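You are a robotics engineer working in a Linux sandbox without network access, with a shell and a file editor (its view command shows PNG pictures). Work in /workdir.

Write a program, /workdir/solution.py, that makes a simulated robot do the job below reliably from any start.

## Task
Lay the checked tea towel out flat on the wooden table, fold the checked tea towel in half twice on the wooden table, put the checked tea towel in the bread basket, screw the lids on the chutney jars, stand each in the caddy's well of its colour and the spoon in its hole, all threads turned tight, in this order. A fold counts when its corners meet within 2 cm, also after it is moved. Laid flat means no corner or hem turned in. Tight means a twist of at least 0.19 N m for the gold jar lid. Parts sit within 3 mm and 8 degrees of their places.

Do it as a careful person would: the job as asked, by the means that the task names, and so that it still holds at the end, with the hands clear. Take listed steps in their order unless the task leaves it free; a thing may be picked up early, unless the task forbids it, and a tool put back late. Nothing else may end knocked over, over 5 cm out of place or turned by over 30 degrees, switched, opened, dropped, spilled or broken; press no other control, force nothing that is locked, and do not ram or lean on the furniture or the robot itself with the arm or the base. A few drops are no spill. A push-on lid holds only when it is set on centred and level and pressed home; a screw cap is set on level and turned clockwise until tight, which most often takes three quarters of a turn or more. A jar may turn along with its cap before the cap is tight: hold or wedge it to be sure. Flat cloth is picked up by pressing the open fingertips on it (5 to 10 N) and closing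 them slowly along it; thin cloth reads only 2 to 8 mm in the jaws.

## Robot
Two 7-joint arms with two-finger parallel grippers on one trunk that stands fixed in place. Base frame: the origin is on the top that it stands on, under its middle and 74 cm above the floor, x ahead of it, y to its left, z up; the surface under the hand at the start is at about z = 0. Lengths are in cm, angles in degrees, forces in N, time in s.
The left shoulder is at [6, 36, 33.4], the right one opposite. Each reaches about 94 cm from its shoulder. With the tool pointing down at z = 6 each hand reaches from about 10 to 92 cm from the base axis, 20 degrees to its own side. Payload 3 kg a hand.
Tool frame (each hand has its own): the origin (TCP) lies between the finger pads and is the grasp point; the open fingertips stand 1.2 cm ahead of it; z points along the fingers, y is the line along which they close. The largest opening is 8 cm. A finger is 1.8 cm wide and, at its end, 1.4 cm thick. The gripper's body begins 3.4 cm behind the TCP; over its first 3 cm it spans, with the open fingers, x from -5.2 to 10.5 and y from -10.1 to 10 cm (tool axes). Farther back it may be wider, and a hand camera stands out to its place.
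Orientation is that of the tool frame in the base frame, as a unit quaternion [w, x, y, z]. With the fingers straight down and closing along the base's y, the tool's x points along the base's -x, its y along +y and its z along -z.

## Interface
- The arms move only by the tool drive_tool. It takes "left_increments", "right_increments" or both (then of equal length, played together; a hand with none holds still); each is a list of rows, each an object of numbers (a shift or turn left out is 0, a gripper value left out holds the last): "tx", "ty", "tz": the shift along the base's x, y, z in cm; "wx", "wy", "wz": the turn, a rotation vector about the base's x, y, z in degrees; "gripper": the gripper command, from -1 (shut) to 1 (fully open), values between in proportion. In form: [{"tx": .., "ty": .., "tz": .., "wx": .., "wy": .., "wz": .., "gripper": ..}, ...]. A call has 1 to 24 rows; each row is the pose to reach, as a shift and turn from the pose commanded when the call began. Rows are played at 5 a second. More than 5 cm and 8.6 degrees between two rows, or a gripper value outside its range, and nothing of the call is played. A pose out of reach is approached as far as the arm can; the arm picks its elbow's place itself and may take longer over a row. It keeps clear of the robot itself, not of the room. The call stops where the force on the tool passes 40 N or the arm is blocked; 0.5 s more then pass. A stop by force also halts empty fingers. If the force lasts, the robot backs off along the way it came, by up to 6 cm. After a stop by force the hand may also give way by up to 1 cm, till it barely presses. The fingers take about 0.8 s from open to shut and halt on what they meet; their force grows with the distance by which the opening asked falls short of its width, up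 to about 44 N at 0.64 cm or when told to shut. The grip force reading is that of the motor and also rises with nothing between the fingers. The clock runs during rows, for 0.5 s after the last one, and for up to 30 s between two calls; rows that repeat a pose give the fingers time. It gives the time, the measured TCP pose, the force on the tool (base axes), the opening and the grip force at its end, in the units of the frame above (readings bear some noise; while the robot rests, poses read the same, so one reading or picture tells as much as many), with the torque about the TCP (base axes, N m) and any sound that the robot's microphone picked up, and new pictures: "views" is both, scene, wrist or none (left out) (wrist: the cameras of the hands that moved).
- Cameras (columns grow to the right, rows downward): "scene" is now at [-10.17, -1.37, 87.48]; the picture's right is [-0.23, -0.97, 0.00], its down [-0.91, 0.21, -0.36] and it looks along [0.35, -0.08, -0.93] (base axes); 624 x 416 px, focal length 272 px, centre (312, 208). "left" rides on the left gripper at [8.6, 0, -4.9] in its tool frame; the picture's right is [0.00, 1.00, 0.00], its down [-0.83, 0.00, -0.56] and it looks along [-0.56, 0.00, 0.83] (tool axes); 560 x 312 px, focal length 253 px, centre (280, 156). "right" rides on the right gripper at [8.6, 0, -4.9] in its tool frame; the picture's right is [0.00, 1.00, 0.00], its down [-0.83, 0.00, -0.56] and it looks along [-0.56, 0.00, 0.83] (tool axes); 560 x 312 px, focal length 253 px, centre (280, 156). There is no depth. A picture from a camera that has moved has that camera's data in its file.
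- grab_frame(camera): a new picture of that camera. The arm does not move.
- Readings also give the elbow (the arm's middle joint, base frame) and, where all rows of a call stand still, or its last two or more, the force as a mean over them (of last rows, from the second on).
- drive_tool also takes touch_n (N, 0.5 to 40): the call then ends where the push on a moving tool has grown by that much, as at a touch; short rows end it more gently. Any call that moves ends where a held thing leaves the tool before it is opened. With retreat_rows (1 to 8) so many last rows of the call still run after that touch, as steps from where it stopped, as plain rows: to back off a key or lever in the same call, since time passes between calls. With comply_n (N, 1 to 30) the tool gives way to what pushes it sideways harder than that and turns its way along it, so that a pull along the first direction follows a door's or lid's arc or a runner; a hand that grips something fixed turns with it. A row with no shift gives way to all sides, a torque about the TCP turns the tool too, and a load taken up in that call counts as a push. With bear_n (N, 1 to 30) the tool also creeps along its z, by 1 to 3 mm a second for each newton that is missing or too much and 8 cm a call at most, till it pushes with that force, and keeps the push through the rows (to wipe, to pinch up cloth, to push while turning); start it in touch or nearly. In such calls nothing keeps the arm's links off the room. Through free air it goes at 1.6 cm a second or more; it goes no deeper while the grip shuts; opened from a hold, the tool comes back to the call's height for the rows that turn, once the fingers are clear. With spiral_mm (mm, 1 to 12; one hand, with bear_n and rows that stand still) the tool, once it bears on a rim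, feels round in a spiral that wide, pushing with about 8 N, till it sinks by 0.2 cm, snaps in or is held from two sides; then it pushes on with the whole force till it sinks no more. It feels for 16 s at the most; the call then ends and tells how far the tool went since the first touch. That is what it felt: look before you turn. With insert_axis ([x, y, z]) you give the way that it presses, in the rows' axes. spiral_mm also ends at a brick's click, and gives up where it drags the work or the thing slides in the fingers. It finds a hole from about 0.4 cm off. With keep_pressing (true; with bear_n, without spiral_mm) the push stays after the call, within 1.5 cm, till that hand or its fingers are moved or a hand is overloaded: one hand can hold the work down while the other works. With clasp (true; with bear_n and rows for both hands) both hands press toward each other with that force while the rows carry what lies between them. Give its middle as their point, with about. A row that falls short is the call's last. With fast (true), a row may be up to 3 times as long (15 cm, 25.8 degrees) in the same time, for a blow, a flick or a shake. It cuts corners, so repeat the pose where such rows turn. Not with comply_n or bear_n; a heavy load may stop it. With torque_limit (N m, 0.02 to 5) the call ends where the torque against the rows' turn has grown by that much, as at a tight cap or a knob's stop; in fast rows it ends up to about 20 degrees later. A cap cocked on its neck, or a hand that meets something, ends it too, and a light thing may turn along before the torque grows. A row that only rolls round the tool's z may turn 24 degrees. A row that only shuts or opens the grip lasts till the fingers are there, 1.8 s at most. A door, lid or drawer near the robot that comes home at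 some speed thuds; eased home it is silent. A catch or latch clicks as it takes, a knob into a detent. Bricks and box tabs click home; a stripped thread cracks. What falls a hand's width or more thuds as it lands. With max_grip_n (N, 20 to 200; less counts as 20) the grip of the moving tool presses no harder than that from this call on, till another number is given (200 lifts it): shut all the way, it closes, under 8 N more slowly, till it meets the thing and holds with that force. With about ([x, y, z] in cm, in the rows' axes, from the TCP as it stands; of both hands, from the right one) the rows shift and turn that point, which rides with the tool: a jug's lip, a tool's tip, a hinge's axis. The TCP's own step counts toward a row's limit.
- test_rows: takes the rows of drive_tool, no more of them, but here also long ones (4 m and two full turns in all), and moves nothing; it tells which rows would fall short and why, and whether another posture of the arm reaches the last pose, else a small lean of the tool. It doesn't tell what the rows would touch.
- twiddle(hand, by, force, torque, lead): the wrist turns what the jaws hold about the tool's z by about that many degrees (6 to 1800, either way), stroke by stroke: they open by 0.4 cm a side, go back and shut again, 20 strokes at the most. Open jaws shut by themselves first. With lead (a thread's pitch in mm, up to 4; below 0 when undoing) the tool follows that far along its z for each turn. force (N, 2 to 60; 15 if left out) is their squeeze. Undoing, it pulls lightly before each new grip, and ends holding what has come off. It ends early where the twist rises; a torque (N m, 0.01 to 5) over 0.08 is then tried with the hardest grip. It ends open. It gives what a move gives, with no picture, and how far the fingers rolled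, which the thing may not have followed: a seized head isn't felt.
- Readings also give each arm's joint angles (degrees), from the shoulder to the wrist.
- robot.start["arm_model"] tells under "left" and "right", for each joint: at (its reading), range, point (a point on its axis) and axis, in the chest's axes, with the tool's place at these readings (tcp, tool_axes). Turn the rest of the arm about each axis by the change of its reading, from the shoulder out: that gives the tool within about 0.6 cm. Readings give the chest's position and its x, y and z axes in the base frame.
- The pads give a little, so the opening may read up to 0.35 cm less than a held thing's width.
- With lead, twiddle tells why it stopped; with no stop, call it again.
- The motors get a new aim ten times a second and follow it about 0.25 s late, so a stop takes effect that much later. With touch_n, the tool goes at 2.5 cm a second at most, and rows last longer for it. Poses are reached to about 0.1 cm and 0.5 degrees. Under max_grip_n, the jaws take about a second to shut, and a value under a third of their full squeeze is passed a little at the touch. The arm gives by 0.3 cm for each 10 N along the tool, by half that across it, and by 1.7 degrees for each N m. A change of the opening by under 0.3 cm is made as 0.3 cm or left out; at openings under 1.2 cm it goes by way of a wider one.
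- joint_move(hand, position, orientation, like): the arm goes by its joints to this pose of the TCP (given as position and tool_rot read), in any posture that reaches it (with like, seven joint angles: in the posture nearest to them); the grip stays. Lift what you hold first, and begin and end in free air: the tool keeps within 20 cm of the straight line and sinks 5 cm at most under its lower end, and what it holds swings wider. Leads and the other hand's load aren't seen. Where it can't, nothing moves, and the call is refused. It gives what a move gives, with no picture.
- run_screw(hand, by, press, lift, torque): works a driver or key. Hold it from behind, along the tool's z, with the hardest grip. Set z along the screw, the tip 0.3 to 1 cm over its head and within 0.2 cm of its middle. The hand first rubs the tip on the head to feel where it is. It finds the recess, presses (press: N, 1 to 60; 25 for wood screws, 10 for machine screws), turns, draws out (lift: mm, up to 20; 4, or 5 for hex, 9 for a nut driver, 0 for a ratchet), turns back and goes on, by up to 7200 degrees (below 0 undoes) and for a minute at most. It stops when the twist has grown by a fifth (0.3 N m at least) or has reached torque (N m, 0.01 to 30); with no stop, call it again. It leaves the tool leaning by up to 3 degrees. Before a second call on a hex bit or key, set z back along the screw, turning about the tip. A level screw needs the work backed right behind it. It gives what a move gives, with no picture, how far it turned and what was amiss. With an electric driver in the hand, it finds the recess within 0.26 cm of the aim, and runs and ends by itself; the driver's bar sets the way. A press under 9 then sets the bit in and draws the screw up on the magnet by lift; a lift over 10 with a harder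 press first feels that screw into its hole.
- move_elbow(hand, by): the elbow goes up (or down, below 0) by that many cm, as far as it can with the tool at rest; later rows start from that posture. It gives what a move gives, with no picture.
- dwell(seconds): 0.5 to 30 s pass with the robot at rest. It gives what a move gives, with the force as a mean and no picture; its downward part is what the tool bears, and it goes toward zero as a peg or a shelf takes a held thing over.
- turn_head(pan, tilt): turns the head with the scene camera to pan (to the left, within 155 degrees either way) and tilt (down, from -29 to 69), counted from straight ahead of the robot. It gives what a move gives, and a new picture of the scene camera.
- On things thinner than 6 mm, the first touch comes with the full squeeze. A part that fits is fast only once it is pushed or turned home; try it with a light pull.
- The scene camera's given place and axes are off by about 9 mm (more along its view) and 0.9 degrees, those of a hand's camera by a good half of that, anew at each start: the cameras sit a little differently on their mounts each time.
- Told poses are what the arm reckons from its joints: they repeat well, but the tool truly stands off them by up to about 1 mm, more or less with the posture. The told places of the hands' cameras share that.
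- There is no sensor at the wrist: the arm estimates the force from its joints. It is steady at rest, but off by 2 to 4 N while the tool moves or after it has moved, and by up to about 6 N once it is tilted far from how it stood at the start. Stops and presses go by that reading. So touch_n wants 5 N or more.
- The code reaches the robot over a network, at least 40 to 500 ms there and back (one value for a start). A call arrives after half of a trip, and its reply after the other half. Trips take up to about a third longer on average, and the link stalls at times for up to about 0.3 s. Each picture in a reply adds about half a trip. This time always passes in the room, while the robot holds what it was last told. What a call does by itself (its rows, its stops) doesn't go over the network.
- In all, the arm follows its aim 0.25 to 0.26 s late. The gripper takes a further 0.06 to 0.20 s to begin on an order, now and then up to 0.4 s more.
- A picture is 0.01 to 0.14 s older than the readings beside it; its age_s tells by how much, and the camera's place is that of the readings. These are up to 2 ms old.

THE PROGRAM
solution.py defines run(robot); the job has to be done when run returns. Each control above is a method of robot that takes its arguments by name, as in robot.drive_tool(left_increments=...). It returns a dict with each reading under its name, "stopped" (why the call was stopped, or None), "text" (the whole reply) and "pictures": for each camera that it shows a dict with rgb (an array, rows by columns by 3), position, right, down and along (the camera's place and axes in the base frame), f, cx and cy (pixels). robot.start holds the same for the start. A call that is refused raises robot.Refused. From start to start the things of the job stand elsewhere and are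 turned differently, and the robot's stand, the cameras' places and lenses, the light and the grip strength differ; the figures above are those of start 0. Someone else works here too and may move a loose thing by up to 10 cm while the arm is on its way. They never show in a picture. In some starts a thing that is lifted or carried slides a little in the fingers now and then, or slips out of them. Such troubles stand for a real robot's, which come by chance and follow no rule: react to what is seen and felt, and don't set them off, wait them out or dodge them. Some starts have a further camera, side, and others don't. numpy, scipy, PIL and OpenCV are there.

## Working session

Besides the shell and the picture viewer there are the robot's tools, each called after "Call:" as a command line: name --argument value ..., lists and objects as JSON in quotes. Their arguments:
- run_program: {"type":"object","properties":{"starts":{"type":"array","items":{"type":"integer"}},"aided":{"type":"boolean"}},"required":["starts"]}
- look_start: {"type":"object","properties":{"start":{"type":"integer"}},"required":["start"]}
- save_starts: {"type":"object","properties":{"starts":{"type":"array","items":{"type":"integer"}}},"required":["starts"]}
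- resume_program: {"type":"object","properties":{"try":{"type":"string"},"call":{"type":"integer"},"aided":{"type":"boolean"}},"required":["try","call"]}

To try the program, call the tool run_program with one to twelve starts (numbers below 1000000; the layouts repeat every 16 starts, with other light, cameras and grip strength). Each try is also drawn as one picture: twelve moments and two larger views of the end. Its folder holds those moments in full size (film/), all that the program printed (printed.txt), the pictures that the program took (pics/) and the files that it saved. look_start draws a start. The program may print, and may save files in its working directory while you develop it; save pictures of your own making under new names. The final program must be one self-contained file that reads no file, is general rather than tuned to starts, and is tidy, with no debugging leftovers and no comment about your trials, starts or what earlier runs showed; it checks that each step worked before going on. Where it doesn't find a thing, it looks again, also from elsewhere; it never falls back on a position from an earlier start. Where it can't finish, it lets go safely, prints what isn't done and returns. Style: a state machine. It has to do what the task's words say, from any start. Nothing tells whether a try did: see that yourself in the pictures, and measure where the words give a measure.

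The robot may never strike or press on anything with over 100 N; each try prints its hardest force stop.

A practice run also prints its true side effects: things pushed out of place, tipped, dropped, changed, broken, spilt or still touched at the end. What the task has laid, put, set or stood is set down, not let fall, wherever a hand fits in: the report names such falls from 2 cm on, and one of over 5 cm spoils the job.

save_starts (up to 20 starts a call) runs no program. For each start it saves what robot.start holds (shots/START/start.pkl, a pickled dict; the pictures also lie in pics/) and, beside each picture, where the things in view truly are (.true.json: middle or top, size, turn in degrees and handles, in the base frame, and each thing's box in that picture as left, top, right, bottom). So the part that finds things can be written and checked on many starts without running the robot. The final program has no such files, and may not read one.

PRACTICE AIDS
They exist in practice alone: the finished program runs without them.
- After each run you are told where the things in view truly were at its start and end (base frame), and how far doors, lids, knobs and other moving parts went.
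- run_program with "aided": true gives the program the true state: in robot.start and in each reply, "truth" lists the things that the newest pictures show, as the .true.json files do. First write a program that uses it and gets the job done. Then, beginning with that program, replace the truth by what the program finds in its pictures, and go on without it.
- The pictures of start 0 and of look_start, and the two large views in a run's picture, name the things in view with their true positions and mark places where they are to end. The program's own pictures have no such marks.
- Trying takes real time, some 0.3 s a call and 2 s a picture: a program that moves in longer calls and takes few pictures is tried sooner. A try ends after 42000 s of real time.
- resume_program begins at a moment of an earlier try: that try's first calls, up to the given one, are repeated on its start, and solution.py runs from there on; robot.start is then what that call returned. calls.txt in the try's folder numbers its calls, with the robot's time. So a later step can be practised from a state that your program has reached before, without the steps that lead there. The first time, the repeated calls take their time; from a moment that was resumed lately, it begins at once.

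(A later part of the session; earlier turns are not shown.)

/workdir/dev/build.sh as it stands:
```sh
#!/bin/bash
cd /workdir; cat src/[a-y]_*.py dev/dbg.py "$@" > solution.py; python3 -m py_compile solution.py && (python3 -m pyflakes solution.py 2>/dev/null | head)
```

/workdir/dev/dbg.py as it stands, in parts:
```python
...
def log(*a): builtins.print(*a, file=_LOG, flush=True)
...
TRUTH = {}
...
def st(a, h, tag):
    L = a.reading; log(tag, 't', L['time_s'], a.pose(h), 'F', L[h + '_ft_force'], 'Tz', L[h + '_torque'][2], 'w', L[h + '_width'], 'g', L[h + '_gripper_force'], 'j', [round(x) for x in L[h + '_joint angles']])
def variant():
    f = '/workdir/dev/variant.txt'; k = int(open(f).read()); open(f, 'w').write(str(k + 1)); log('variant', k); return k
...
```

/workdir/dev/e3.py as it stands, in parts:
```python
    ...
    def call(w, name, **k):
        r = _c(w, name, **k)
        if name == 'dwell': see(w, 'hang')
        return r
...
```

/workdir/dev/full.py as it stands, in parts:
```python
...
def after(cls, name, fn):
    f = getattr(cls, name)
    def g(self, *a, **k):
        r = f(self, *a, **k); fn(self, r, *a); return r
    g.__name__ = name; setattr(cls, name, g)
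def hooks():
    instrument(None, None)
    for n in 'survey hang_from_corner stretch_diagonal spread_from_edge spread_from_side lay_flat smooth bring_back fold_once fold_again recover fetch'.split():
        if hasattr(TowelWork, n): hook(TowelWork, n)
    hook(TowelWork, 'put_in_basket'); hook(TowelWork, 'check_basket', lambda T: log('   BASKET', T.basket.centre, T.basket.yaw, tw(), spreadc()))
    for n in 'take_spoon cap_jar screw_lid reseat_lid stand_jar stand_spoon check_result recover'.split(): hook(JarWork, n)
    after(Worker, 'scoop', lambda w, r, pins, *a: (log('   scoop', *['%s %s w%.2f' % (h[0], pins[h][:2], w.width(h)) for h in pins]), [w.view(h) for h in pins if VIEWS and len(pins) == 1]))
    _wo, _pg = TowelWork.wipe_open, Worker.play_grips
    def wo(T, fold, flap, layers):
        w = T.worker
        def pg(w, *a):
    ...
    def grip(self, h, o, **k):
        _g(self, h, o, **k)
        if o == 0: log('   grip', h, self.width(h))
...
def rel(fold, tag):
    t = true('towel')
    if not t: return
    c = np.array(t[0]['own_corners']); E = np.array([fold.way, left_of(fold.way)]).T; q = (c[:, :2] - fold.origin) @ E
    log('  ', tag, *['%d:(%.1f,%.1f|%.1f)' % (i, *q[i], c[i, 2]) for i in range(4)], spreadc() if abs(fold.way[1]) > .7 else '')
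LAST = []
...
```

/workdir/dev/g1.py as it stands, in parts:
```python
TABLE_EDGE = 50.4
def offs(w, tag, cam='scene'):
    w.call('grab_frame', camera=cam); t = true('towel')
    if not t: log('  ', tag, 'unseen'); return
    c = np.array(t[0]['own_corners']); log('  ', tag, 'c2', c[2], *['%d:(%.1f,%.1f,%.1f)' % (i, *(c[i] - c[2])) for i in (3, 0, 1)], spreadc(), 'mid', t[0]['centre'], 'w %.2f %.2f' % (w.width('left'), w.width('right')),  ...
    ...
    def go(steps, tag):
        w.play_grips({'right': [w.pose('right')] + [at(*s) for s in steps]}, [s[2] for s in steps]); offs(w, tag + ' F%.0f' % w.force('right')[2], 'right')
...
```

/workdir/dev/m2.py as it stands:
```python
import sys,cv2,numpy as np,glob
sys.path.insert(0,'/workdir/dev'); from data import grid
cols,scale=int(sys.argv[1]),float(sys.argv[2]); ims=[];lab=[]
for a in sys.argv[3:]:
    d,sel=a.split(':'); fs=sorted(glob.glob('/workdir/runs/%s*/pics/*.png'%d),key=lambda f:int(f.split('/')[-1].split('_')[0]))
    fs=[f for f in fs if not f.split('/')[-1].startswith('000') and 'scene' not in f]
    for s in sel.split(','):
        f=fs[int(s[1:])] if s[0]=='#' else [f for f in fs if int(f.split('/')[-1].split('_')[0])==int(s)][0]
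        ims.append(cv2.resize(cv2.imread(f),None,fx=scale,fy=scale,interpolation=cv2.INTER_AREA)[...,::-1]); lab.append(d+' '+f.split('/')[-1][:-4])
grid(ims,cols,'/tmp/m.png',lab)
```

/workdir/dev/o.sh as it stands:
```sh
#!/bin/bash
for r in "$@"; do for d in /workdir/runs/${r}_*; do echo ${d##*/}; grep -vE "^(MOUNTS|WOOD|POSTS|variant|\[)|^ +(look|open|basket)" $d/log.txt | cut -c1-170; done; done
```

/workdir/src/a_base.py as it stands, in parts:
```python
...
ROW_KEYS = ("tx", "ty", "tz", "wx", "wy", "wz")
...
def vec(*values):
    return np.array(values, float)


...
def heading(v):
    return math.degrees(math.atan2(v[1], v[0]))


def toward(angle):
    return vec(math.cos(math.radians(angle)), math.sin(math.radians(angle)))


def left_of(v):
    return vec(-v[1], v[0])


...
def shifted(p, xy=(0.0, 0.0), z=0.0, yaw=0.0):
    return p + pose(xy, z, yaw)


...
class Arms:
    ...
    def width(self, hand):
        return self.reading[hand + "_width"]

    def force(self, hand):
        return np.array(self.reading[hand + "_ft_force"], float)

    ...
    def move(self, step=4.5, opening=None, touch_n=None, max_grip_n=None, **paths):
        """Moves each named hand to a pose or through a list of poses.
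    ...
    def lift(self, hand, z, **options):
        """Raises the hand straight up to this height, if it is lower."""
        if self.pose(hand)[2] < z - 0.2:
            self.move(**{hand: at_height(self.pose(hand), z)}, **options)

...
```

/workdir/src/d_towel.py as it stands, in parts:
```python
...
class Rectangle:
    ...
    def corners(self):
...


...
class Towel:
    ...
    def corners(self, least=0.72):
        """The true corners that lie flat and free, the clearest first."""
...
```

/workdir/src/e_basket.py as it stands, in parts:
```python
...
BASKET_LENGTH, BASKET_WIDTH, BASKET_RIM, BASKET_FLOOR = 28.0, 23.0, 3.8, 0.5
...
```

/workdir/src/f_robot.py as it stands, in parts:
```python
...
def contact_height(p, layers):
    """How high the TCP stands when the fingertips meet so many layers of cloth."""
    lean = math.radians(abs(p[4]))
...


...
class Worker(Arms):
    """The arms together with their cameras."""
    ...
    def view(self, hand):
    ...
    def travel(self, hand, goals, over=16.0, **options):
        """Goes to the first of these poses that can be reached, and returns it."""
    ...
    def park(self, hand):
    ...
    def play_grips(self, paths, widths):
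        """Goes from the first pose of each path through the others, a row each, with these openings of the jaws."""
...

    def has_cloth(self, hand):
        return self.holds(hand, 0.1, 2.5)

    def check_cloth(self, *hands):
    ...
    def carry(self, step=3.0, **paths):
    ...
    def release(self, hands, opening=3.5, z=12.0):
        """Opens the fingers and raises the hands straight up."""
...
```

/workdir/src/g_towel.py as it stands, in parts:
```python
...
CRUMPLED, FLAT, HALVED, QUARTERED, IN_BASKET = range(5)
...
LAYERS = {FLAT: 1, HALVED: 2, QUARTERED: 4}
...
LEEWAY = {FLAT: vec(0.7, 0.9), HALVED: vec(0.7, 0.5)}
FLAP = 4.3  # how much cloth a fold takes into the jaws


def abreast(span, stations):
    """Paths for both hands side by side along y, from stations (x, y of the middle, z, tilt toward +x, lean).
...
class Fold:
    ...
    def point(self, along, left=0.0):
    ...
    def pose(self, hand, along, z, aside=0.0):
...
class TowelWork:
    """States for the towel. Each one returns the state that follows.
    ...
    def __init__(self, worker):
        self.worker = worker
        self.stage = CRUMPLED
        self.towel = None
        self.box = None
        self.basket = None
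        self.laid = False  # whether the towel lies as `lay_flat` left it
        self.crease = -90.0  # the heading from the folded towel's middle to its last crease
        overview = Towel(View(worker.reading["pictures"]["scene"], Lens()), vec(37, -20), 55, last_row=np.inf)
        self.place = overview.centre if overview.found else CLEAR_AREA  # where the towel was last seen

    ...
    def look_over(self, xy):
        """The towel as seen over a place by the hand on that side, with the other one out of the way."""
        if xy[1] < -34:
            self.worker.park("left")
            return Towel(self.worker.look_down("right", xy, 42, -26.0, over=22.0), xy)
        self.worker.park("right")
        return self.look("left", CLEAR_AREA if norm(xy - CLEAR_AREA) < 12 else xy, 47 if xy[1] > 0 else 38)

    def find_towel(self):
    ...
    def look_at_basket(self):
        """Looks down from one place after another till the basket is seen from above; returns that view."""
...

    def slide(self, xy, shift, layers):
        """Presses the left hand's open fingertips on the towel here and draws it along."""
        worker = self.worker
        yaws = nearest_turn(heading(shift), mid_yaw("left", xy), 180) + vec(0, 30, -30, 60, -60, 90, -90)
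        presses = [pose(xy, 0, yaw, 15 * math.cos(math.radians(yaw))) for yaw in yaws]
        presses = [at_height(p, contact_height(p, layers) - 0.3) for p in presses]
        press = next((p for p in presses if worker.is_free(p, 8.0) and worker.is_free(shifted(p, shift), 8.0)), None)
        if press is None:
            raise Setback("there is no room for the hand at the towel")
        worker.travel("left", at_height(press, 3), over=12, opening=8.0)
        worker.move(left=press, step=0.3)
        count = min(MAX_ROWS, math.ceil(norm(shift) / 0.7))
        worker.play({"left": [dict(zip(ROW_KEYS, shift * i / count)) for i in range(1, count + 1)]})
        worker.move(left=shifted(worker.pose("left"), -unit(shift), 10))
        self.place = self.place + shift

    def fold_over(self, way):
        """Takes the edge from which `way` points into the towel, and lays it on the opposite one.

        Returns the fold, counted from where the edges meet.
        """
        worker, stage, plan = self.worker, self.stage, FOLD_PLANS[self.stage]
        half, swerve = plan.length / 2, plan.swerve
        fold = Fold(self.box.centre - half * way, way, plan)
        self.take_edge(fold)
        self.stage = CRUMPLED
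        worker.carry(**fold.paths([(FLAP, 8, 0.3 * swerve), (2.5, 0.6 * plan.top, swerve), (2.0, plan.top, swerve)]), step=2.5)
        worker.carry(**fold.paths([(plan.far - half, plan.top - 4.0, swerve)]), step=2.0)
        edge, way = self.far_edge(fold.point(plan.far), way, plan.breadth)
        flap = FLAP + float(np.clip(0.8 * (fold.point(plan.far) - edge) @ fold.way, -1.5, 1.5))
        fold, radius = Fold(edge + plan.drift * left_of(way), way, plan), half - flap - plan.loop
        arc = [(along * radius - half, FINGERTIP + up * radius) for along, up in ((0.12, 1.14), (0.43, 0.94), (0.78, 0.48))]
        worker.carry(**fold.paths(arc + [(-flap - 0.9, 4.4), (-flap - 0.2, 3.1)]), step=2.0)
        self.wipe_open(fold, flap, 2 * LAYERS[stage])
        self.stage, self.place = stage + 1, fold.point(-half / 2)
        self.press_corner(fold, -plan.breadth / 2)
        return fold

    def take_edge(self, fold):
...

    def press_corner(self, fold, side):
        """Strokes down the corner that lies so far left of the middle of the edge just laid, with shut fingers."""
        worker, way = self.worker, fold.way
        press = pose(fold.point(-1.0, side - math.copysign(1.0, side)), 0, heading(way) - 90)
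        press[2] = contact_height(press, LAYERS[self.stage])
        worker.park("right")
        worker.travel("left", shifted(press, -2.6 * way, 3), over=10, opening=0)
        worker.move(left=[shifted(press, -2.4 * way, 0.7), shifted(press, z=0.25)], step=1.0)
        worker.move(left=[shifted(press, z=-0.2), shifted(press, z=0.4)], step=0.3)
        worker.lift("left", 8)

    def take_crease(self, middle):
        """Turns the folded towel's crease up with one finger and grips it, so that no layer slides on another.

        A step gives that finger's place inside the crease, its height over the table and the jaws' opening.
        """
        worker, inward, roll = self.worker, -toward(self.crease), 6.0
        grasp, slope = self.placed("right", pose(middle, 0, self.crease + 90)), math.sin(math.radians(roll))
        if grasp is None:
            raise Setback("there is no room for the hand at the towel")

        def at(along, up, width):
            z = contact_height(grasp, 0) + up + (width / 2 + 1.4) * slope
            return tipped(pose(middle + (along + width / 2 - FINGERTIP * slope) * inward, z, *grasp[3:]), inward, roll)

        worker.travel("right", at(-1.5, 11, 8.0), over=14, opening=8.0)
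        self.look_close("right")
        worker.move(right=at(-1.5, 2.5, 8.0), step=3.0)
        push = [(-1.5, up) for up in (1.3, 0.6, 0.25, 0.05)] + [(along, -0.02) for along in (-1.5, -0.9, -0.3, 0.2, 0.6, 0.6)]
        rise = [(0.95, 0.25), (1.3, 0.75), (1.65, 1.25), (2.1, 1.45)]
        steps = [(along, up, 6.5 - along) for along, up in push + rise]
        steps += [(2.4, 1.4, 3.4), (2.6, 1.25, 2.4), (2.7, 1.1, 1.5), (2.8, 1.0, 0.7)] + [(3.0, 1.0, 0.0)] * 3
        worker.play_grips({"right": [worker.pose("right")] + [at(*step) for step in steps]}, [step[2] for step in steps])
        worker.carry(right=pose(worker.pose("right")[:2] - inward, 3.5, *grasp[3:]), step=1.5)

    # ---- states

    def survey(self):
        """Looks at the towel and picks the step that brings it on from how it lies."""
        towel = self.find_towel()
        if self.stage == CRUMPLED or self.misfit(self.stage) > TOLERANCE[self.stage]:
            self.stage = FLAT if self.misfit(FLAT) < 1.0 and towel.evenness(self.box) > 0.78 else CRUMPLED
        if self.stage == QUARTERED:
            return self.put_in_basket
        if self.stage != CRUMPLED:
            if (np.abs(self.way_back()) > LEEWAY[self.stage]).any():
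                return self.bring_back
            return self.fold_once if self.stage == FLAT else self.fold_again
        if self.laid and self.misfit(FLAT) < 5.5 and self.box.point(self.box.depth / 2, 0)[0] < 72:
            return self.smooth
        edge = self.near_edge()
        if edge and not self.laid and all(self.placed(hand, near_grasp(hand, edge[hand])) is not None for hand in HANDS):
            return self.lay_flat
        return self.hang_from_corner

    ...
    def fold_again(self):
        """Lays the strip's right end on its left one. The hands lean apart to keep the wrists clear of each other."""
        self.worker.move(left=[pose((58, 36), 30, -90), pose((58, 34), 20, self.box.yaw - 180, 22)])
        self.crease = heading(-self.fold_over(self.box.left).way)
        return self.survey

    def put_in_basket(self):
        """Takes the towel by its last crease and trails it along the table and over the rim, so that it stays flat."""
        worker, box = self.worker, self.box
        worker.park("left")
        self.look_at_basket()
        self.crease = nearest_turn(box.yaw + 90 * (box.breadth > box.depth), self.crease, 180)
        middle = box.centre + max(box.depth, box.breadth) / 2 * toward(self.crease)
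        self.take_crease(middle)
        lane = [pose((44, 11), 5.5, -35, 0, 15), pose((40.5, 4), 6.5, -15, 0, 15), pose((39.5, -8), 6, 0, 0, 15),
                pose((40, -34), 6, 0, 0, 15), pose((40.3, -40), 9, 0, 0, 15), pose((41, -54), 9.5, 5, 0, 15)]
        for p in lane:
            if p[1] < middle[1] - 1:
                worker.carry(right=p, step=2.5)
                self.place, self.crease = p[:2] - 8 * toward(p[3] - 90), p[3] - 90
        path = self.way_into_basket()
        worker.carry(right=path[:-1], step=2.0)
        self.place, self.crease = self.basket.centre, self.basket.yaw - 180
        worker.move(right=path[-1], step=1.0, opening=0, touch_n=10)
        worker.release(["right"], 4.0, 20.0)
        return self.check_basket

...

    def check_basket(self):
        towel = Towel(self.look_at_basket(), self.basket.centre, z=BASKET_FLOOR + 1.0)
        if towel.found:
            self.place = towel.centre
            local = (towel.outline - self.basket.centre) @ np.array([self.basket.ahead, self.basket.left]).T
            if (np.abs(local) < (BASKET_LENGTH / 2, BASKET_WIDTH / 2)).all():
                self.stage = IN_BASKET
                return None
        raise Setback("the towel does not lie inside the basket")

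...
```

View /tmp/m.png

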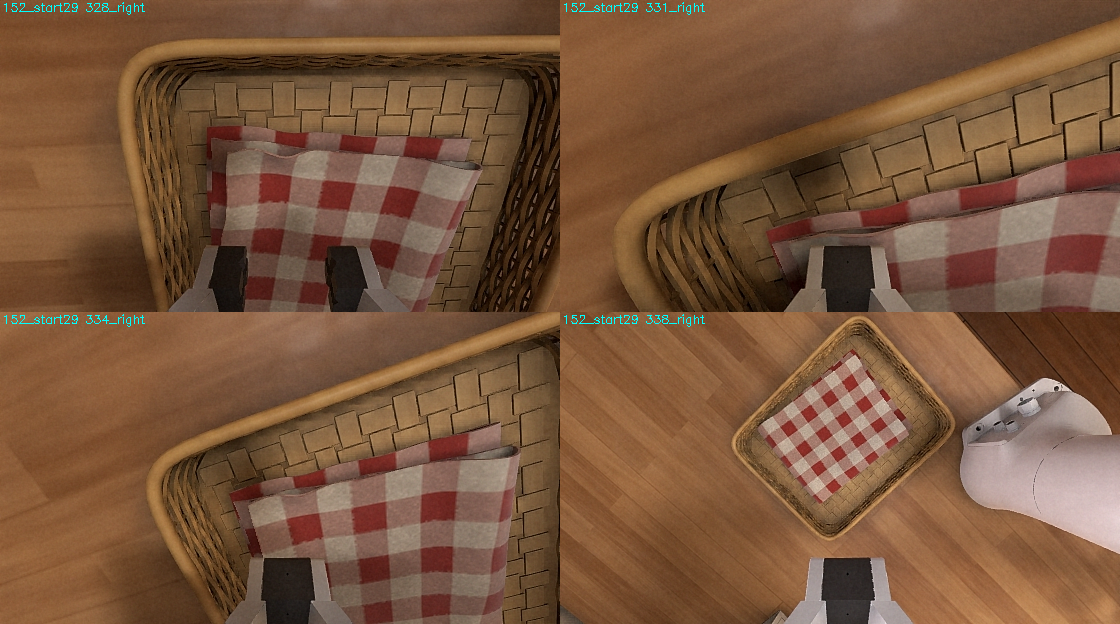

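```bash
cd /workdir && cp src/g_towel.py old/g_towel_creasedrag.py; cat src/e_basket.py; python3 - <<'E'
s=open('src/g_towel.py').read()
a=s.index("    def take_crease"); b=s.index("    # ---- states")
s=s[:a]+s[b:]
a=s.index("    def put_in_basket"); b=s.index("    def check_basket")
s=s[:a]+'''    def take_corners(self):
        """Slides the folded towel's open end over the table's edge, and lifts it by the faces of all four corners."""
        worker, box = self.worker, self.box
        corner, press = vec(56, TABLE_EDGE + OVERHANG), box.point(0, box.breadth / 2 - 5)
        self.slide(press, corner - (box.depth / 2, 5) - press, 4, -box.yaw)
        grasp = pose(corner - (1.9, 1.3), 0.9, 0, 15, -60)
        worker.move(left=[pose(grasp[:2] - (0, 2), 20), shifted(grasp, (0, 7), 10), shifted(grasp, (0, 5), 0.5)], opening=6.5)
        worker.move(left=shifted(grasp, z=-0.3), step=1.0, touch_n=8)
        worker.shut_gently("left", 0.3)
        self.stage = CRUMPLED
        worker.carry(left=[pose((54, 52), 4, 0, 20, -48), pose((53, 50), 11, 0, 30, -28), pose((51, 45), 19, 0, 43, -10),
                           pose((50, 40), 27, 0, 50)], step=2.5)
        return self.hand_over

    def hand_over(self):
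        """The right hand grips the towel just below the corners. The left one bends these down as it leaves."""
        worker, outward = self.worker, toward(GIVING[3])
        self.look_at_basket()
        worker.travel("right", shifted(TAKING, 12 * outward, 5), over=34, opening=7.0)
        worker.carry(left=GIVING)
        self.place = GIVING[:2]
        worker.move(right=TAKING, step=1.5)
        worker.shut_gently("right")
        worker.grip("left", 3.0)
        free = shifted(GIVING, -0.5 * outward, 0.5)
        worker.move(left=[free, shifted(free, -2.8 * left_of(outward)), free], step=1.0)
        worker.move(left=shifted(GIVING, -12 * outward, 8))
        worker.park("left")
        return self.put_in_basket

    def put_in_basket(self):
        """Lays the towel down along the basket's diagonal, lets go at the floor and strokes the corners flat."""
        worker, basket = self.worker, self.basket
        end, back = basket.point(-6.0, -4.2), toward(basket.yaw + 45)
        stations = [(23, 27, -45, -56, 0), (23, 24.5, -45, -56, 0), (18, 20, -45, -56, 10), (11.5, 13.5, -35, -48, 20),
                    (5, 7.5, -20, -32, 15), (1.5, 3.8, -5, -18, 5), (0, 2.2, 0, -15, 0)]
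        path = [pose(end + distance * back, z, basket.yaw + yaw, lean, roll) for distance, z, yaw, lean, roll in stations]
        worker.carry(right=path[0])
        worker.call("dwell", seconds=1.5)
        worker.view("right")
        self.place = basket.centre
        worker.carry(right=path[1:-1], step=2.0)
        worker.move(right=path[-1], step=0.5, opening=0, touch_n=10)
        worker.release(["right"], 3.0, 8.0)
        self.stage = QUARTERED
        self.stroke_down("right", pose(basket.point(-8.3, -5.4), BASKET_FLOOR, basket.yaw - 20, -15), -4.2 * back)
        return self.check_basket

'''+s[b:]
a=s.index("    def press_corner"); b=s.index("    # ---- states")
s=s[:a]+'''    def stroke_down(self, hand, press, stroke):
        """Strokes a corner flat with shut fingers, and presses it at the stroke's end; `press` is at the level under it."""
        worker, press = self.worker, shifted(press, z=contact_height(press, LAYERS[self.stage]))
        worker.travel(hand, shifted(press, -stroke, 4), over=press[2] + 6, opening=0)
        worker.move(**{hand: [shifted(press, -stroke, 0.7), shifted(press, z=0.25)]}, step=1.0)
        worker.move(**{hand: [shifted(press, z=-0.25), shifted(press, z=0.4)]}, step=0.3)
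        worker.lift(hand, 8)

'''+s[b:]
s=s.replace('''        self.press_corner(fold, -plan.breadth / 2)
        return fold
''','''        worker.park("right")
        self.stroke_down("left", pose(fold.point(-1.0, 1.0 - plan.breadth / 2), 0, heading(way) - 90), 2.5 * way)
''').replace('''        """Takes the edge from which `way` points into the towel, and lays it on the opposite one.

        Returns the fold, counted from where the edges meet.
        """
''','''        """Takes the edge from which `way` points into the towel, and lays it on the opposite one."""
''').replace("self.crease = heading(-self.fold_over(self.box.left).way)","self.fold_over(self.box.left)")
s=s.replace("        self.crease = -90.0  # the heading from the folded towel's middle to its last crease\n","")
s=s.replace("            return self.put_in_basket\n        if self.stage != CRUMPLED","            return self.take_corners\n        if self.stage != CRUMPLED")
s=s.replace("def slide(self, xy, shift, layers):","def slide(self, xy, shift, layers, turn=0.0):").replace("dict(zip(ROW_KEYS, shift * i / count))","dict(zip(ROW_KEYS, vec(*shift, 0, 0, 0, turn) * i / count))")
s=s.replace("FLAP = 4.3  # how much cloth a fold takes into the jaws\n","""FLAP = 4.3  # how much cloth a fold takes into the jaws
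TABLE_EDGE, OVERHANG = 50.4, 2.9  # the table's left edge, and how far cloth stands over it without drooping
GIVING, TAKING = pose((37, -14), 29, -60, 55), pose((37.89, -15.55), 26.71, -60, -65)
""")
open('src/g_towel.py','w').write(s)
s=open('src/f_robot.py').read()
s=s.replace('''    def has_cloth(self, hand):''','''    def shut_gently(self, hand, rise=0.0):
        """Closes the jaws slowly on the cloth between them, while the hand rises by so much."""
        shares = vec(1, 0.84, 0.68, 0.53, 0.39, 0.27, 0.16, 0.06, 0, 0)
        self.play_grips({hand: [shifted(self.pose(hand), z=rise * (1 - share)) for share in shares]}, self.width(hand) * shares[1:])
        self.grip(hand, 0)
        self.check_cloth(hand)

    def has_cloth(self, hand):''')
open('src/f_robot.py','w').write(s)
s=open('dev/full.py').read()
import re
s=re.sub(r"    after\(TowelWork, 'take_crease'.*\n","    after(Worker, 'shut_gently', lambda w, r, h, *a: offs(w, 'shut', h) if TRUTH else 0)\n",s)
s=re.sub(r"    after\(TowelWork, 'press_corner'.*\n","    after(TowelWork, 'stroke_down', lambda T, r, h, *a: (offs(T.worker, 'stroked', h) if h == 'right' else (T.worker.call('grab_frame', camera='scene'), rel(LAST[0], 'pressed'))) if TRUTH else 0)\n    after(TowelWork, 'hand_over', lambda T, r: offs(T.worker, 'given', 'right') if TRUTH else 0)\n    after(Worker, 'release', lambda w, r, h, *a: offs(w, 'free', 'right') if TRUTH and a == (3.0, 8.0) else 0)\n",s)
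s=s.replace("fold_again recover fetch'","fold_again take_corners hand_over recover fetch'")
open('dev/full.py','w').write(s)
g=open('dev/g1.py').read(); a=g.index("def offs"); b=g.index("def s1")
open('dev/flib.py','a').write(g[a:b])
E
echo "135_start29 3 1 245 go(T,5)" > dev/resume.txt
cat > dev/rb.sh <<'E'
#!/bin/bash
cd /workdir; echo 0 > dev/variant.txt; dev/build.sh dev/clib.py dev/flib.py "$@" src/z_main.py dev/full.py dev/r5.py
E
cat > dev/fb.sh <<'E'
#!/bin/bash
cd /workdir; dev/build.sh dev/clib.py dev/flib.py src/z_main.py dev/full.py "$@"
E
chmod +x dev/*.sh; dev/rb.sh
```

```text
# ---------------------------------------------------------------- finding the basket

BASKET_LENGTH, BASKET_WIDTH, BASKET_RIM, BASKET_FLOOR = 28.0, 23.0, 3.8, 0.5


def find_basket(view, near, reach):
    """The basket's rim as a rectangle, or None. Wicker is more golden than the table and all else on it."""
    grid = Grid(near - reach - 19, near + reach + 19, 0.25)
    red, yellow = view.tint(view.sample(grid.xy, BASKET_RIM))
    known = np.nan_to_num(yellow, nan=-1.0) > -0.2
    gold = np.where(known, np.clip((yellow - red) / 0.12, 0, 1) - 0.5, 0).astype(np.float32)

    def band(yaw, offset):
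        """Points along the rim's straight parts, so far outside its edge."""
        along, across = (np.linspace(2.5 - size / 2, size / 2 - 2.5, 24) for size in (BASKET_LENGTH, BASKET_WIDTH))
        box = Rectangle(np.zeros(2), yaw, BASKET_LENGTH, BASKET_WIDTH)
        return np.array([box.point(along, side * (BASKET_WIDTH / 2 + offset)) for side in (-1, 1)]
                        + [box.point(side * (BASKET_LENGTH / 2 + offset), across) for side in (-1, 1)])

    def best_place(yaw):
        kernel = np.zeros((161, 161), np.float32)
        for offset in (-0.7, -0.3, 0.3, 0.7):
            columns, rows = np.rint(band(yaw, offset) / grid.cell).astype(int).reshape(-1, 2).T + 80
            np.add.at(kernel, (rows, columns), -np.sign(offset))
        score = cv2.filter2D(gold, -1, kernel, borderType=cv2.BORDER_CONSTANT)
        best = np.unravel_index(score.argmax(), score.shape)
        return score[best], yaw, tuple(grid.xy[best])

    rough = max(map(best_place, range(-90, 90, 4)))[1]
    _, yaw, centre = max(map(best_place, range(rough - 3, rough + 4)))
    sides = (grid.at(gold, centre + band(yaw, -0.5)) - grid.at(gold, centre + band(yaw, 0.7))).mean(axis=1)
    if min(sides[:2].max(), sides[2:].max()) < 0.45 or norm(centre - near) > reach:
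        return None
    return Rectangle(vec(*centre), yaw, BASKET_LENGTH, BASKET_WIDTH)
```

Call:
resume_program --try "135_start29" --call 245 --aided true

```text
start 29: the program ran to its end; ended at 482 s after 48 calls; force stops 0; side effects: none; picture: runs/153_start29/film.png
truly, at the start (base frame, cm): checked tea towel middle [22.6, -24.2, 1.8], its own corners [[19.6, -16.6, 0.1], [14.1, -22.2, 2.0], [29.0, -35.4, 0.3], [36.9, -20.6, 0.1]], 31% lying open; wooden table top [36.9, -26.2, 0.0], turned -90.0 degrees; bread basket top [20.9, -58.8, 0.5], turned -92.0 degrees; wooden caddy middle [21.2, 2.3, 1.2], turned -99.0 degrees; cilantro chutney jar middle [30.9, 23.8, 3.0], turned -78.0 degrees; tomato chutney jar middle [23.3, 22.2, 3.0], turned -78.0 degrees; chutney spoon middle [20.2, 18.2, 6.3], turned -78.0 degrees; gold jar lid middle [15.7, 20.6, 1.1], turned -78.0 degrees; gold jar lid middle [8.0, 18.9, 1.1], turned -78.0 degrees; leaflet middle [62.4, -24.8, 13.3], turned -96.0 degrees; bread basket middle [20.9, -58.8, 2.0], turned -92.0 degrees
truly, at the end (base frame, cm): checked tea towel middle [19.0, -60.8, 1.1], its own corners [[9.4, -67.2, 0.6], [11.8, -66.8, 0.6], [9.6, -67.8, 2.7], [9.6, -68.1, 1.8]], 25% lying open; wooden table top [36.9, -26.2, 0.0], turned -90.0 degrees; bread basket top [20.9, -58.8, 0.5], turned -92.0 degrees; wooden caddy middle [21.2, 2.3, 1.2], turned -99.0 degrees; cilantro chutney jar middle [30.9, 23.8, 3.0], turned -78.0 degrees; tomato chutney jar middle [23.3, 22.2, 3.0], turned -78.0 degrees; chutney spoon middle [20.2, 18.2, 6.3], turned -78.0 degrees; gold jar lid middle [15.7, 20.6, 1.1], turned -78.0 degrees; gold jar lid middle [8.0, 18.9, 1.1], turned -78.0 degrees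; bread basket middle [20.9, -58.8, 2.0], turned -92.0 degrees
```

```bash
cd /workdir && dev/o.sh 153; python3 dev/m2.py 3 .75 153_start29:#-6,#-5,#-4,#-3,#-2,#-1
```

```text
153_start29
survey  394.9 call 245
take_corners  396.6 call 248
   grip left 0.61
   shut c2 [55.7 52.   0.8] 3:(0.6,0.2,0.3) 0:(0.0,0.8,0.8) 1:(-0.3,0.8,0.9) SPREAD 1.24 mid [48.5, 43.6, 0.4] w 0.61 2.71 call 258
hand_over  425.3 call 259
   grip right 0.44
   shut c2 [ 37.8 -15.1  29.9] 3:(0.0,-0.3,0.7) 0:(-0.5,0.4,0.7) 1:(-0.7,0.8,0.5) SPREAD 1.32 mid [37.8, -15.2, 18.5] w 0.44 0.44 call 269
   given c2 [ 38.8 -14.6  29.8] 3:(-1.1,-0.8,0.7) 0:(-2.1,-0.4,1.0) 1:(-2.9,-1.0,-0.5) SPREAD 3.11 mid [37.7, -15.2, 18.4] w 3.04 0.44 call 276
put_in_basket  452.0 call 276
   free c2 [ 12.5 -65.1   4.1] 3:(-0.9,-0.9,-1.4) 0:(-1.7,-0.7,-2.2) 1:(0.0,-0.6,-3.5) SPREAD 3.55 mid [21.1, -59.5, 1.4] w 3.04 3.04 call 284
   stroked c2 [  9.6 -67.8   2.7] 3:(0.0,-0.3,-0.9) 0:(-0.2,0.6,-2.1) 1:(2.2,1.0,-2.1) SPREAD 3.20 mid [19.0, -60.8, 1.1] w 3.04 0.00 call 290
check_basket  478.2 call 290
   BASKET [ 21.   -58.75] -2 open 0.25 top 2.7 [[9.4,-67.2,0.6],[11.8,-66.8,0.6],[9.6,-67.8,2.7],[9.6,-68.1,1.8]] SPREAD 3.20
end call 293
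```

View /tmp/m.png

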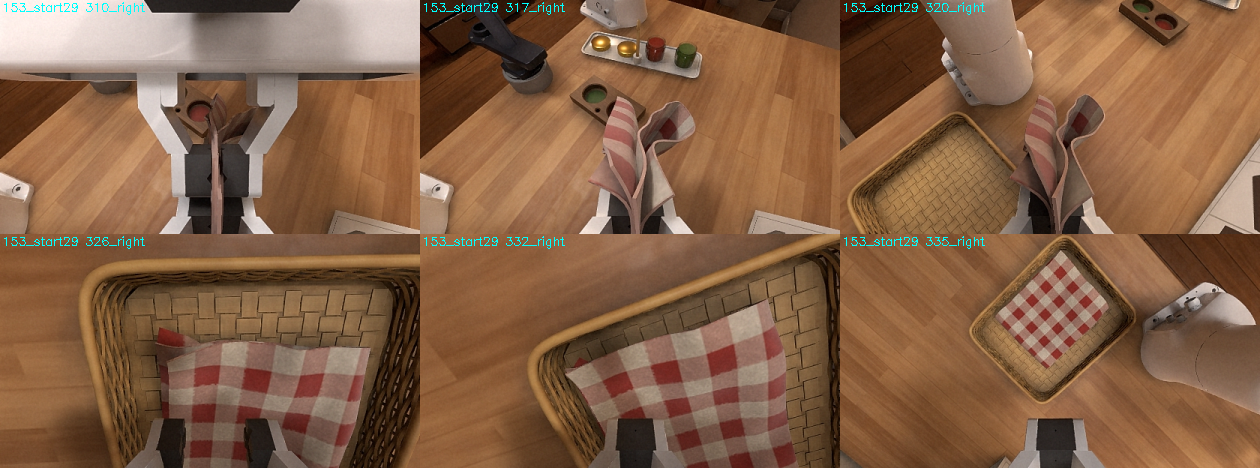

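```bash
cd /workdir; python3 - <<'E'
s=open('src/g_towel.py').read()
s=s.replace('''        free = shifted(GIVING, -0.5 * outward, 0.5)
        worker.move(left=[free, shifted(free, -2.8 * left_of(outward)), free], step=1.0)
''','').replace(" The left one bends these down as it leaves.","")
s=s.replace('''        stations = [(23, 27, -45, -56, 0), (23, 24.5, -45, -56, 0), (18, 20, -45, -56, 10), (11.5, 13.5, -35, -48, 20),
                    (5, 7.5, -20, -32, 15), (1.5, 3.8, -5, -18, 5), (0, 2.2, 0, -15, 0)]
''','').replace("lean, roll in stations]\n        worker.carry(right=path[0])","lean, roll in INTO_BASKET]\n        worker.carry(right=path[0])")
s=s.replace("-60, -65)\n","""-60, -65)
INTO_BASKET = [(23, 27, -45, -56, 0), (23, 24.5, -45, -56, 0), (18, 20, -45, -56, 10), (11.5, 13.5, -35, -48, 20),
               (5, 7.5, -20, -32, 15), (1.5, 3.8, -5, -18, 5), (0, 2.2, 0, -15, 0)]  # way still to go, z, yaw, lean, roll
""")
open('src/g_towel.py','w').write(s)
open('dev/g2.py','w').write('''
def rv(T, *last):
    INTO_BASKET[4:] = last; TowelWork.stroke_down = lambda *a: None
    _r = Worker.release
    def r(w, *a): offs(w, 'down', 'right'); st(w, 'right', ''); _r(w, *a)
    Worker.release = r; TowelWork.check_basket = lambda T: None
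    go(T, 4)
''')
E
cat > dev/resume.txt <<'E'
135_start29 3 1 245 rv(T,(5,8,-20,-32,22),(1.5,5.3,-8,-20,19),(0,4.4,-3,-15,17))
135_start29 3 1 245 rv(T,(6,9.5,-25,-35,30),(2.5,7.3,-15,-25,30),(.5,6.5,-10,-20,28))
135_start29 3 1 245 rv(T,(5,8,-20,-32,20),(1.5,4.3,-8,-20,13),(-.3,3.2,-3,-15,10))
E
dev/rb.sh dev/g2.py
```

```text
(no output)
```

Call:
resume_program --try "135_start29" --call 245 --aided true

```text
start 29: the program ran to its end; ended at 463 s after 39 calls; force stops 0; side effects: none; picture: runs/154_start29/film.png
truly, at the start (base frame, cm): checked tea towel middle [22.6, -24.2, 1.8], its own corners [[19.6, -16.6, 0.1], [14.1, -22.2, 2.0], [29.0, -35.4, 0.3], [36.9, -20.6, 0.1]], 31% lying open; wooden table top [36.9, -26.2, 0.0], turned -90.0 degrees; bread basket top [20.9, -58.8, 0.5], turned -92.0 degrees; wooden caddy middle [21.2, 2.3, 1.2], turned -99.0 degrees; cilantro chutney jar middle [30.9, 23.8, 3.0], turned -78.0 degrees; tomato chutney jar middle [23.3, 22.2, 3.0], turned -78.0 degrees; chutney spoon middle [20.2, 18.2, 6.3], turned -78.0 degrees; gold jar lid middle [15.7, 20.6, 1.1], turned -78.0 degrees; gold jar lid middle [8.0, 18.9, 1.1], turned -78.0 degrees; leaflet middle [62.4, -24.8, 13.3], turned -96.0 degrees; bread basket middle [20.9, -58.8, 2.0], turned -92.0 degrees
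truly, at the end (base frame, cm): checked tea towel middle [20.7, -59.9, 0.9], its own corners [[10.1, -66.2, 1.2], [10.1, -66.1, 0.6], [11.1, -65.5, 2.3], [10.7, -66.2, 1.3]], 26% lying open; wooden table top [36.9, -26.2, 0.0], turned -90.0 degrees; bread basket top [20.9, -58.8, 0.5], turned -92.0 degrees; wooden caddy middle [21.2, 2.3, 1.2], turned -99.0 degrees; cilantro chutney jar middle [30.9, 23.8, 3.0], turned -78.0 degrees; tomato chutney jar middle [23.3, 22.2, 3.0], turned -78.0 degrees; chutney spoon middle [20.2, 18.2, 6.3], turned -78.0 degrees; gold jar lid middle [15.7, 20.6, 1.1], turned -78.0 degrees; gold jar lid middle [8.0, 18.9, 1.1], turned -78.0 degrees; bread basket middle [20.9, -58.8, 2.0], turned -92.0 degrees
```

Call:
resume_program --try "135_start29" --call 245 --aided true

```text
start 29: the program ran to its end; ended at 470 s after 39 calls; force stops 0; side effects: none; picture: runs/155_start29/film.png
truly, at the start (base frame, cm): checked tea towel middle [22.6, -24.2, 1.8], its own corners [[19.6, -16.6, 0.1], [14.1, -22.2, 2.0], [29.0, -35.4, 0.3], [36.9, -20.6, 0.1]], 31% lying open; wooden table top [36.9, -26.2, 0.0], turned -90.0 degrees; bread basket top [20.9, -58.8, 0.5], turned -92.0 degrees; wooden caddy middle [21.2, 2.3, 1.2], turned -99.0 degrees; cilantro chutney jar middle [30.9, 23.8, 3.0], turned -78.0 degrees; tomato chutney jar middle [23.3, 22.2, 3.0], turned -78.0 degrees; chutney spoon middle [20.2, 18.2, 6.3], turned -78.0 degrees; gold jar lid middle [15.7, 20.6, 1.1], turned -78.0 degrees; gold jar lid middle [8.0, 18.9, 1.1], turned -78.0 degrees; leaflet middle [62.4, -24.8, 13.3], turned -96.0 degrees; bread basket middle [20.9, -58.8, 2.0], turned -92.0 degrees
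truly, at the end (base frame, cm): checked tea towel middle [20.4, -60.1, 0.9], its own corners [[9.4, -65.7, 1.1], [9.2, -65.7, 0.6], [10.7, -65.1, 2.3], [10.1, -65.7, 1.2]], 26% lying open; wooden table top [36.9, -26.2, 0.0], turned -90.0 degrees; bread basket top [20.9, -58.8, 0.5], turned -92.0 degrees; wooden caddy middle [21.2, 2.3, 1.2], turned -99.0 degrees; cilantro chutney jar middle [30.9, 23.8, 3.0], turned -78.0 degrees; tomato chutney jar middle [23.3, 22.2, 3.0], turned -78.0 degrees; chutney spoon middle [20.2, 18.2, 6.3], turned -78.0 degrees; gold jar lid middle [15.7, 20.6, 1.1], turned -78.0 degrees; gold jar lid middle [8.0, 18.9, 1.1], turned -78.0 degrees; bread basket middle [20.9, -58.8, 2.0], turned -92.0 degrees
```

Call:
resume_program --try "135_start29" --call 245 --aided true

```text
start 29: the program ran to its end; ended at 470 s after 39 calls; force stops 0; side effects: none; picture: runs/156_start29/film.png
truly, at the start (base frame, cm): checked tea towel middle [22.6, -24.2, 1.8], its own corners [[19.6, -16.6, 0.1], [14.1, -22.2, 2.0], [29.0, -35.4, 0.3], [36.9, -20.6, 0.1]], 31% lying open; wooden table top [36.9, -26.2, 0.0], turned -90.0 degrees; bread basket top [20.9, -58.8, 0.5], turned -92.0 degrees; wooden caddy middle [21.2, 2.3, 1.2], turned -99.0 degrees; cilantro chutney jar middle [30.9, 23.8, 3.0], turned -78.0 degrees; tomato chutney jar middle [23.3, 22.2, 3.0], turned -78.0 degrees; chutney spoon middle [20.2, 18.2, 6.3], turned -78.0 degrees; gold jar lid middle [15.7, 20.6, 1.1], turned -78.0 degrees; gold jar lid middle [8.0, 18.9, 1.1], turned -78.0 degrees; leaflet middle [62.4, -24.8, 13.3], turned -96.0 degrees; bread basket middle [20.9, -58.8, 2.0], turned -92.0 degrees
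truly, at the end (base frame, cm): checked tea towel middle [20.6, -59.9, 0.9], its own corners [[10.2, -66.7, 1.3], [10.3, -66.7, 0.6], [11.5, -65.9, 2.5], [10.9, -66.6, 1.3]], 26% lying open; wooden table top [36.9, -26.2, 0.0], turned -90.0 degrees; wooden caddy middle [21.2, 2.3, 1.2], turned -99.0 degrees; cilantro chutney jar middle [30.9, 23.8, 3.0], turned -78.0 degrees; tomato chutney jar middle [23.3, 22.2, 3.0], turned -78.0 degrees; chutney spoon middle [20.2, 18.2, 6.3], turned -78.0 degrees; gold jar lid middle [15.7, 20.6, 1.1], turned -78.0 degrees; gold jar lid middle [8.0, 18.9, 1.1], turned -78.0 degrees; bread basket middle [20.9, -58.8, 2.0], turned -92.0 degrees
```

```bash
cd /workdir && dev/o.sh 154 155 156 | grep -E "start|given|down|free|^ t|STOP|SETB"; python3 dev/m2.py 3 .75 154_start29:#-2 155_start29:#-2 156_start29:#-2 154_start29:#-1 155_start29:#-1 156_start29:#-1
```

```text
154_start29
   given c2 [ 38.5 -14.6  29.9] 3:(-0.8,-0.9,0.6) 0:(-1.6,-0.3,0.9) 1:(-2.6,-0.6,-0.2) SPREAD 2.68 mid [37.8, -15.3, 18.4] w 3.04 0.44 call 275
   down c2 [ 12.2 -61.9   6.4] 3:(-0.5,-1.4,0.2) 0:(-1.4,-1.4,-0.3) 1:(-0.7,-2.3,-1.5) SPREAD 2.83 mid [20.8, -59.6, 1.7] w 3.04 0.44 call 281
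 t 461.1 [ 14.84 -62.74   4.42  -5.03 -14.81  16.99] F [0.5, 2.0, -0.7] Tz -0.02 w 0.44 g 22.9 j [-82, 9, 11, 161, -16, 32, -53]
   free c2 [ 11.1 -65.5   2.3] 3:(-0.4,-0.7,-1.0) 0:(-1.0,-0.7,-1.1) 1:(-1.0,-0.6,-1.7) SPREAD 2.06 mid [20.7, -59.9, 0.9] w 3.04 3.04 call 284
155_start29
   given c2 [ 38.4 -14.7  30.1] 3:(-0.7,-0.9,0.5) 0:(-1.4,-0.3,0.7) 1:(-2.5,-0.7,-0.3) SPREAD 2.61 mid [37.8, -15.2, 18.5] w 2.94 0.44 call 275
   down c2 [ 12.6 -61.8   8.9] 3:(-0.5,-1.4,0.0) 0:(-1.1,-1.8,-0.8) 1:(-0.5,-2.1,-2.0) SPREAD 2.94 mid [20.8, -59.7, 2.5] w 2.94 0.44 call 281
 t 468.2 [ 15.27 -62.37   6.5  -11.97 -19.92  28.05] F [2.0, 1.8, -0.5] Tz 0.19 w 0.44 g 22.7 j [-82, 10, 12, 154, -6, 50, -57]
   free c2 [ 10.7 -65.1   2.2] 3:(-0.6,-0.6,-1.0) 0:(-1.3,-0.6,-1.1) 1:(-1.5,-0.6,-1.6) SPREAD 2.27 mid [20.4, -60.1, 0.9] w 2.94 3.04 call 284
156_start29
   given c2 [ 39.  -14.6  29.6] 3:(-1.2,-0.9,0.9) 0:(-2.0,-0.4,1.3) 1:(-3.0,-0.6,0.2) SPREAD 3.07 mid [37.7, -15.2, 18.4] w 3.04 0.44 call 275
   down c2 [ 13.1 -61.4   5.2] 3:(-1.5,-1.9,0.3) 0:(-2.3,-2.1,-0.1) 1:(-1.6,-3.0,-1.2) SPREAD 3.61 mid [20.7, -59.6, 1.4] w 3.04 0.44 call 281
 t 467.9 [ 14.72 -63.     3.27  -5.03 -14.99  10.  ] F [1.1, 2.4, 0.8] Tz 0.17 w 0.44 g 23.1 j [-81, 11, 8, 163, -30, 24, -40]
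   free c2 [ 11.5 -65.9   2.5] 3:(-0.6,-0.7,-1.2) 0:(-1.3,-0.8,-1.2) 1:(-1.2,-0.8,-1.9) SPREAD 2.39 mid [20.6, -59.9, 0.9] w 3.04 3.04 call 284
```

View /tmp/m.png

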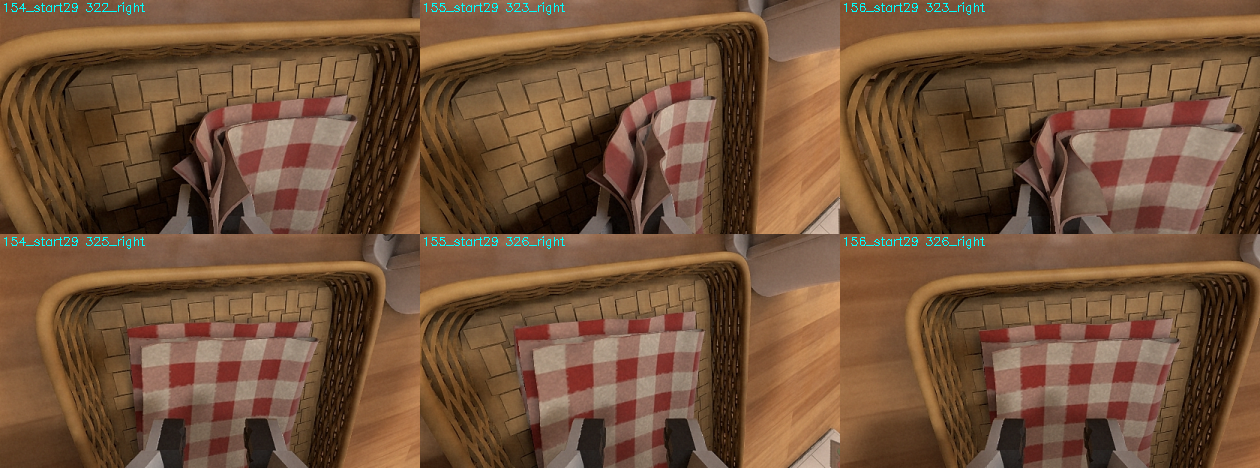

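```bash
cd /workdir; python3 - <<'E'
s=open('src/g_towel.py').read()
s=s.replace("(5, 7.5, -20, -32, 15), (1.5, 3.8, -5, -18, 5), (0, 2.2, 0, -15, 0)]","(5, 8, -20, -32, 22), (1.5, 5.3, -8, -20, 19), (0, 4.4, -3, -15, 17)]")
open('src/g_towel.py','w').write(s)
open('dev/g2.py','a').write('''
def rb(T, roll, dy, z):
    _s = Worker.shut_gently
    def s(w, h, *a):
        _s(w, h, *a)
        if h == 'left': w.carry(left=pose((54.1, TABLE_EDGE + dy), z, 0, 10, roll), step=1.0); offs(w, 'bent', 'left'); log(w.force('left'))
    Worker.shut_gently = s
    go(T, 4)
''')
E
cat > dev/resume.txt <<'E'
135_start29 3 1 245 rb(T,-22,.8,1.4)
135_start29 3 1 245 rb(T,-2,0,1.9)
E
dev/rb.sh dev/g2.py
```

```text
(no output)
```

Call:
resume_program --try "135_start29" --call 245 --aided true

```text
start 29: the program ran to its end; ended at 478 s after 46 calls; force stops 0; side effects: none; picture: runs/157_start29/film.png
truly, at the start (base frame, cm): checked tea towel middle [22.6, -24.2, 1.8], its own corners [[19.6, -16.6, 0.1], [14.1, -22.2, 2.0], [29.0, -35.4, 0.3], [36.9, -20.6, 0.1]], 31% lying open; wooden table top [36.9, -26.2, 0.0], turned -90.0 degrees; bread basket top [20.9, -58.8, 0.5], turned -92.0 degrees; wooden caddy middle [21.2, 2.3, 1.2], turned -99.0 degrees; cilantro chutney jar middle [30.9, 23.8, 3.0], turned -78.0 degrees; tomato chutney jar middle [23.3, 22.2, 3.0], turned -78.0 degrees; chutney spoon middle [20.2, 18.2, 6.3], turned -78.0 degrees; gold jar lid middle [15.7, 20.6, 1.1], turned -78.0 degrees; gold jar lid middle [8.0, 18.9, 1.1], turned -78.0 degrees; leaflet middle [62.4, -24.8, 13.3], turned -96.0 degrees; bread basket middle [20.9, -58.8, 2.0], turned -92.0 degrees
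truly, at the end (base frame, cm): checked tea towel middle [19.5, -60.7, 1.3], its own corners [[8.5, -66.2, 0.7], [9.0, -65.0, 0.6], [9.7, -66.5, 1.8], [9.4, -66.7, 0.9]], 24% lying open; wooden table top [36.9, -26.2, 0.0], turned -90.0 degrees; bread basket top [20.9, -58.8, 0.5], turned -92.0 degrees; wooden caddy middle [21.2, 2.3, 1.2], turned -99.0 degrees; cilantro chutney jar middle [30.9, 23.8, 3.0], turned -78.0 degrees; tomato chutney jar middle [23.3, 22.2, 3.0], turned -78.0 degrees; chutney spoon middle [20.2, 18.2, 6.3], turned -78.0 degrees; gold jar lid middle [15.7, 20.6, 1.1], turned -78.0 degrees; gold jar lid middle [8.0, 18.9, 1.1], turned -78.0 degrees; bread basket middle [20.9, -58.8, 2.0], turned -92.0 degrees
```

Call:
resume_program --try "135_start29" --call 245 --aided true

```text
start 29: the program ran to its end; ended at 481 s after 46 calls; force stops 0; side effects: none; picture: runs/158_start29/film.png
truly, at the start (base frame, cm): checked tea towel middle [22.6, -24.2, 1.8], its own corners [[19.6, -16.6, 0.1], [14.1, -22.2, 2.0], [29.0, -35.4, 0.3], [36.9, -20.6, 0.1]], 31% lying open; wooden table top [36.9, -26.2, 0.0], turned -90.0 degrees; bread basket top [20.9, -58.8, 0.5], turned -92.0 degrees; wooden caddy middle [21.2, 2.3, 1.2], turned -99.0 degrees; cilantro chutney jar middle [30.9, 23.8, 3.0], turned -78.0 degrees; tomato chutney jar middle [23.3, 22.2, 3.0], turned -78.0 degrees; chutney spoon middle [20.2, 18.2, 6.3], turned -78.0 degrees; gold jar lid middle [15.7, 20.6, 1.1], turned -78.0 degrees; gold jar lid middle [8.0, 18.9, 1.1], turned -78.0 degrees; leaflet middle [62.4, -24.8, 13.3], turned -96.0 degrees; bread basket middle [20.9, -58.8, 2.0], turned -92.0 degrees
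truly, at the end (base frame, cm): checked tea towel middle [20.9, -59.9, 1.3], its own corners [[9.8, -65.5, 1.1], [9.8, -65.3, 0.6], [11.4, -65.2, 1.8], [10.9, -65.8, 1.1]], 23% lying open; wooden table top [36.9, -26.2, 0.0], turned -90.0 degrees; bread basket top [20.9, -58.8, 0.5], turned -92.0 degrees; wooden caddy middle [21.2, 2.3, 1.2], turned -99.0 degrees; cilantro chutney jar middle [30.9, 23.8, 3.0], turned -78.0 degrees; tomato chutney jar middle [23.3, 22.2, 3.0], turned -78.0 degrees; chutney spoon middle [20.2, 18.2, 6.3], turned -78.0 degrees; gold jar lid middle [15.7, 20.6, 1.1], turned -78.0 degrees; gold jar lid middle [8.0, 18.9, 1.1], turned -78.0 degrees; bread basket middle [20.9, -58.8, 2.0], turned -92.0 degrees
```

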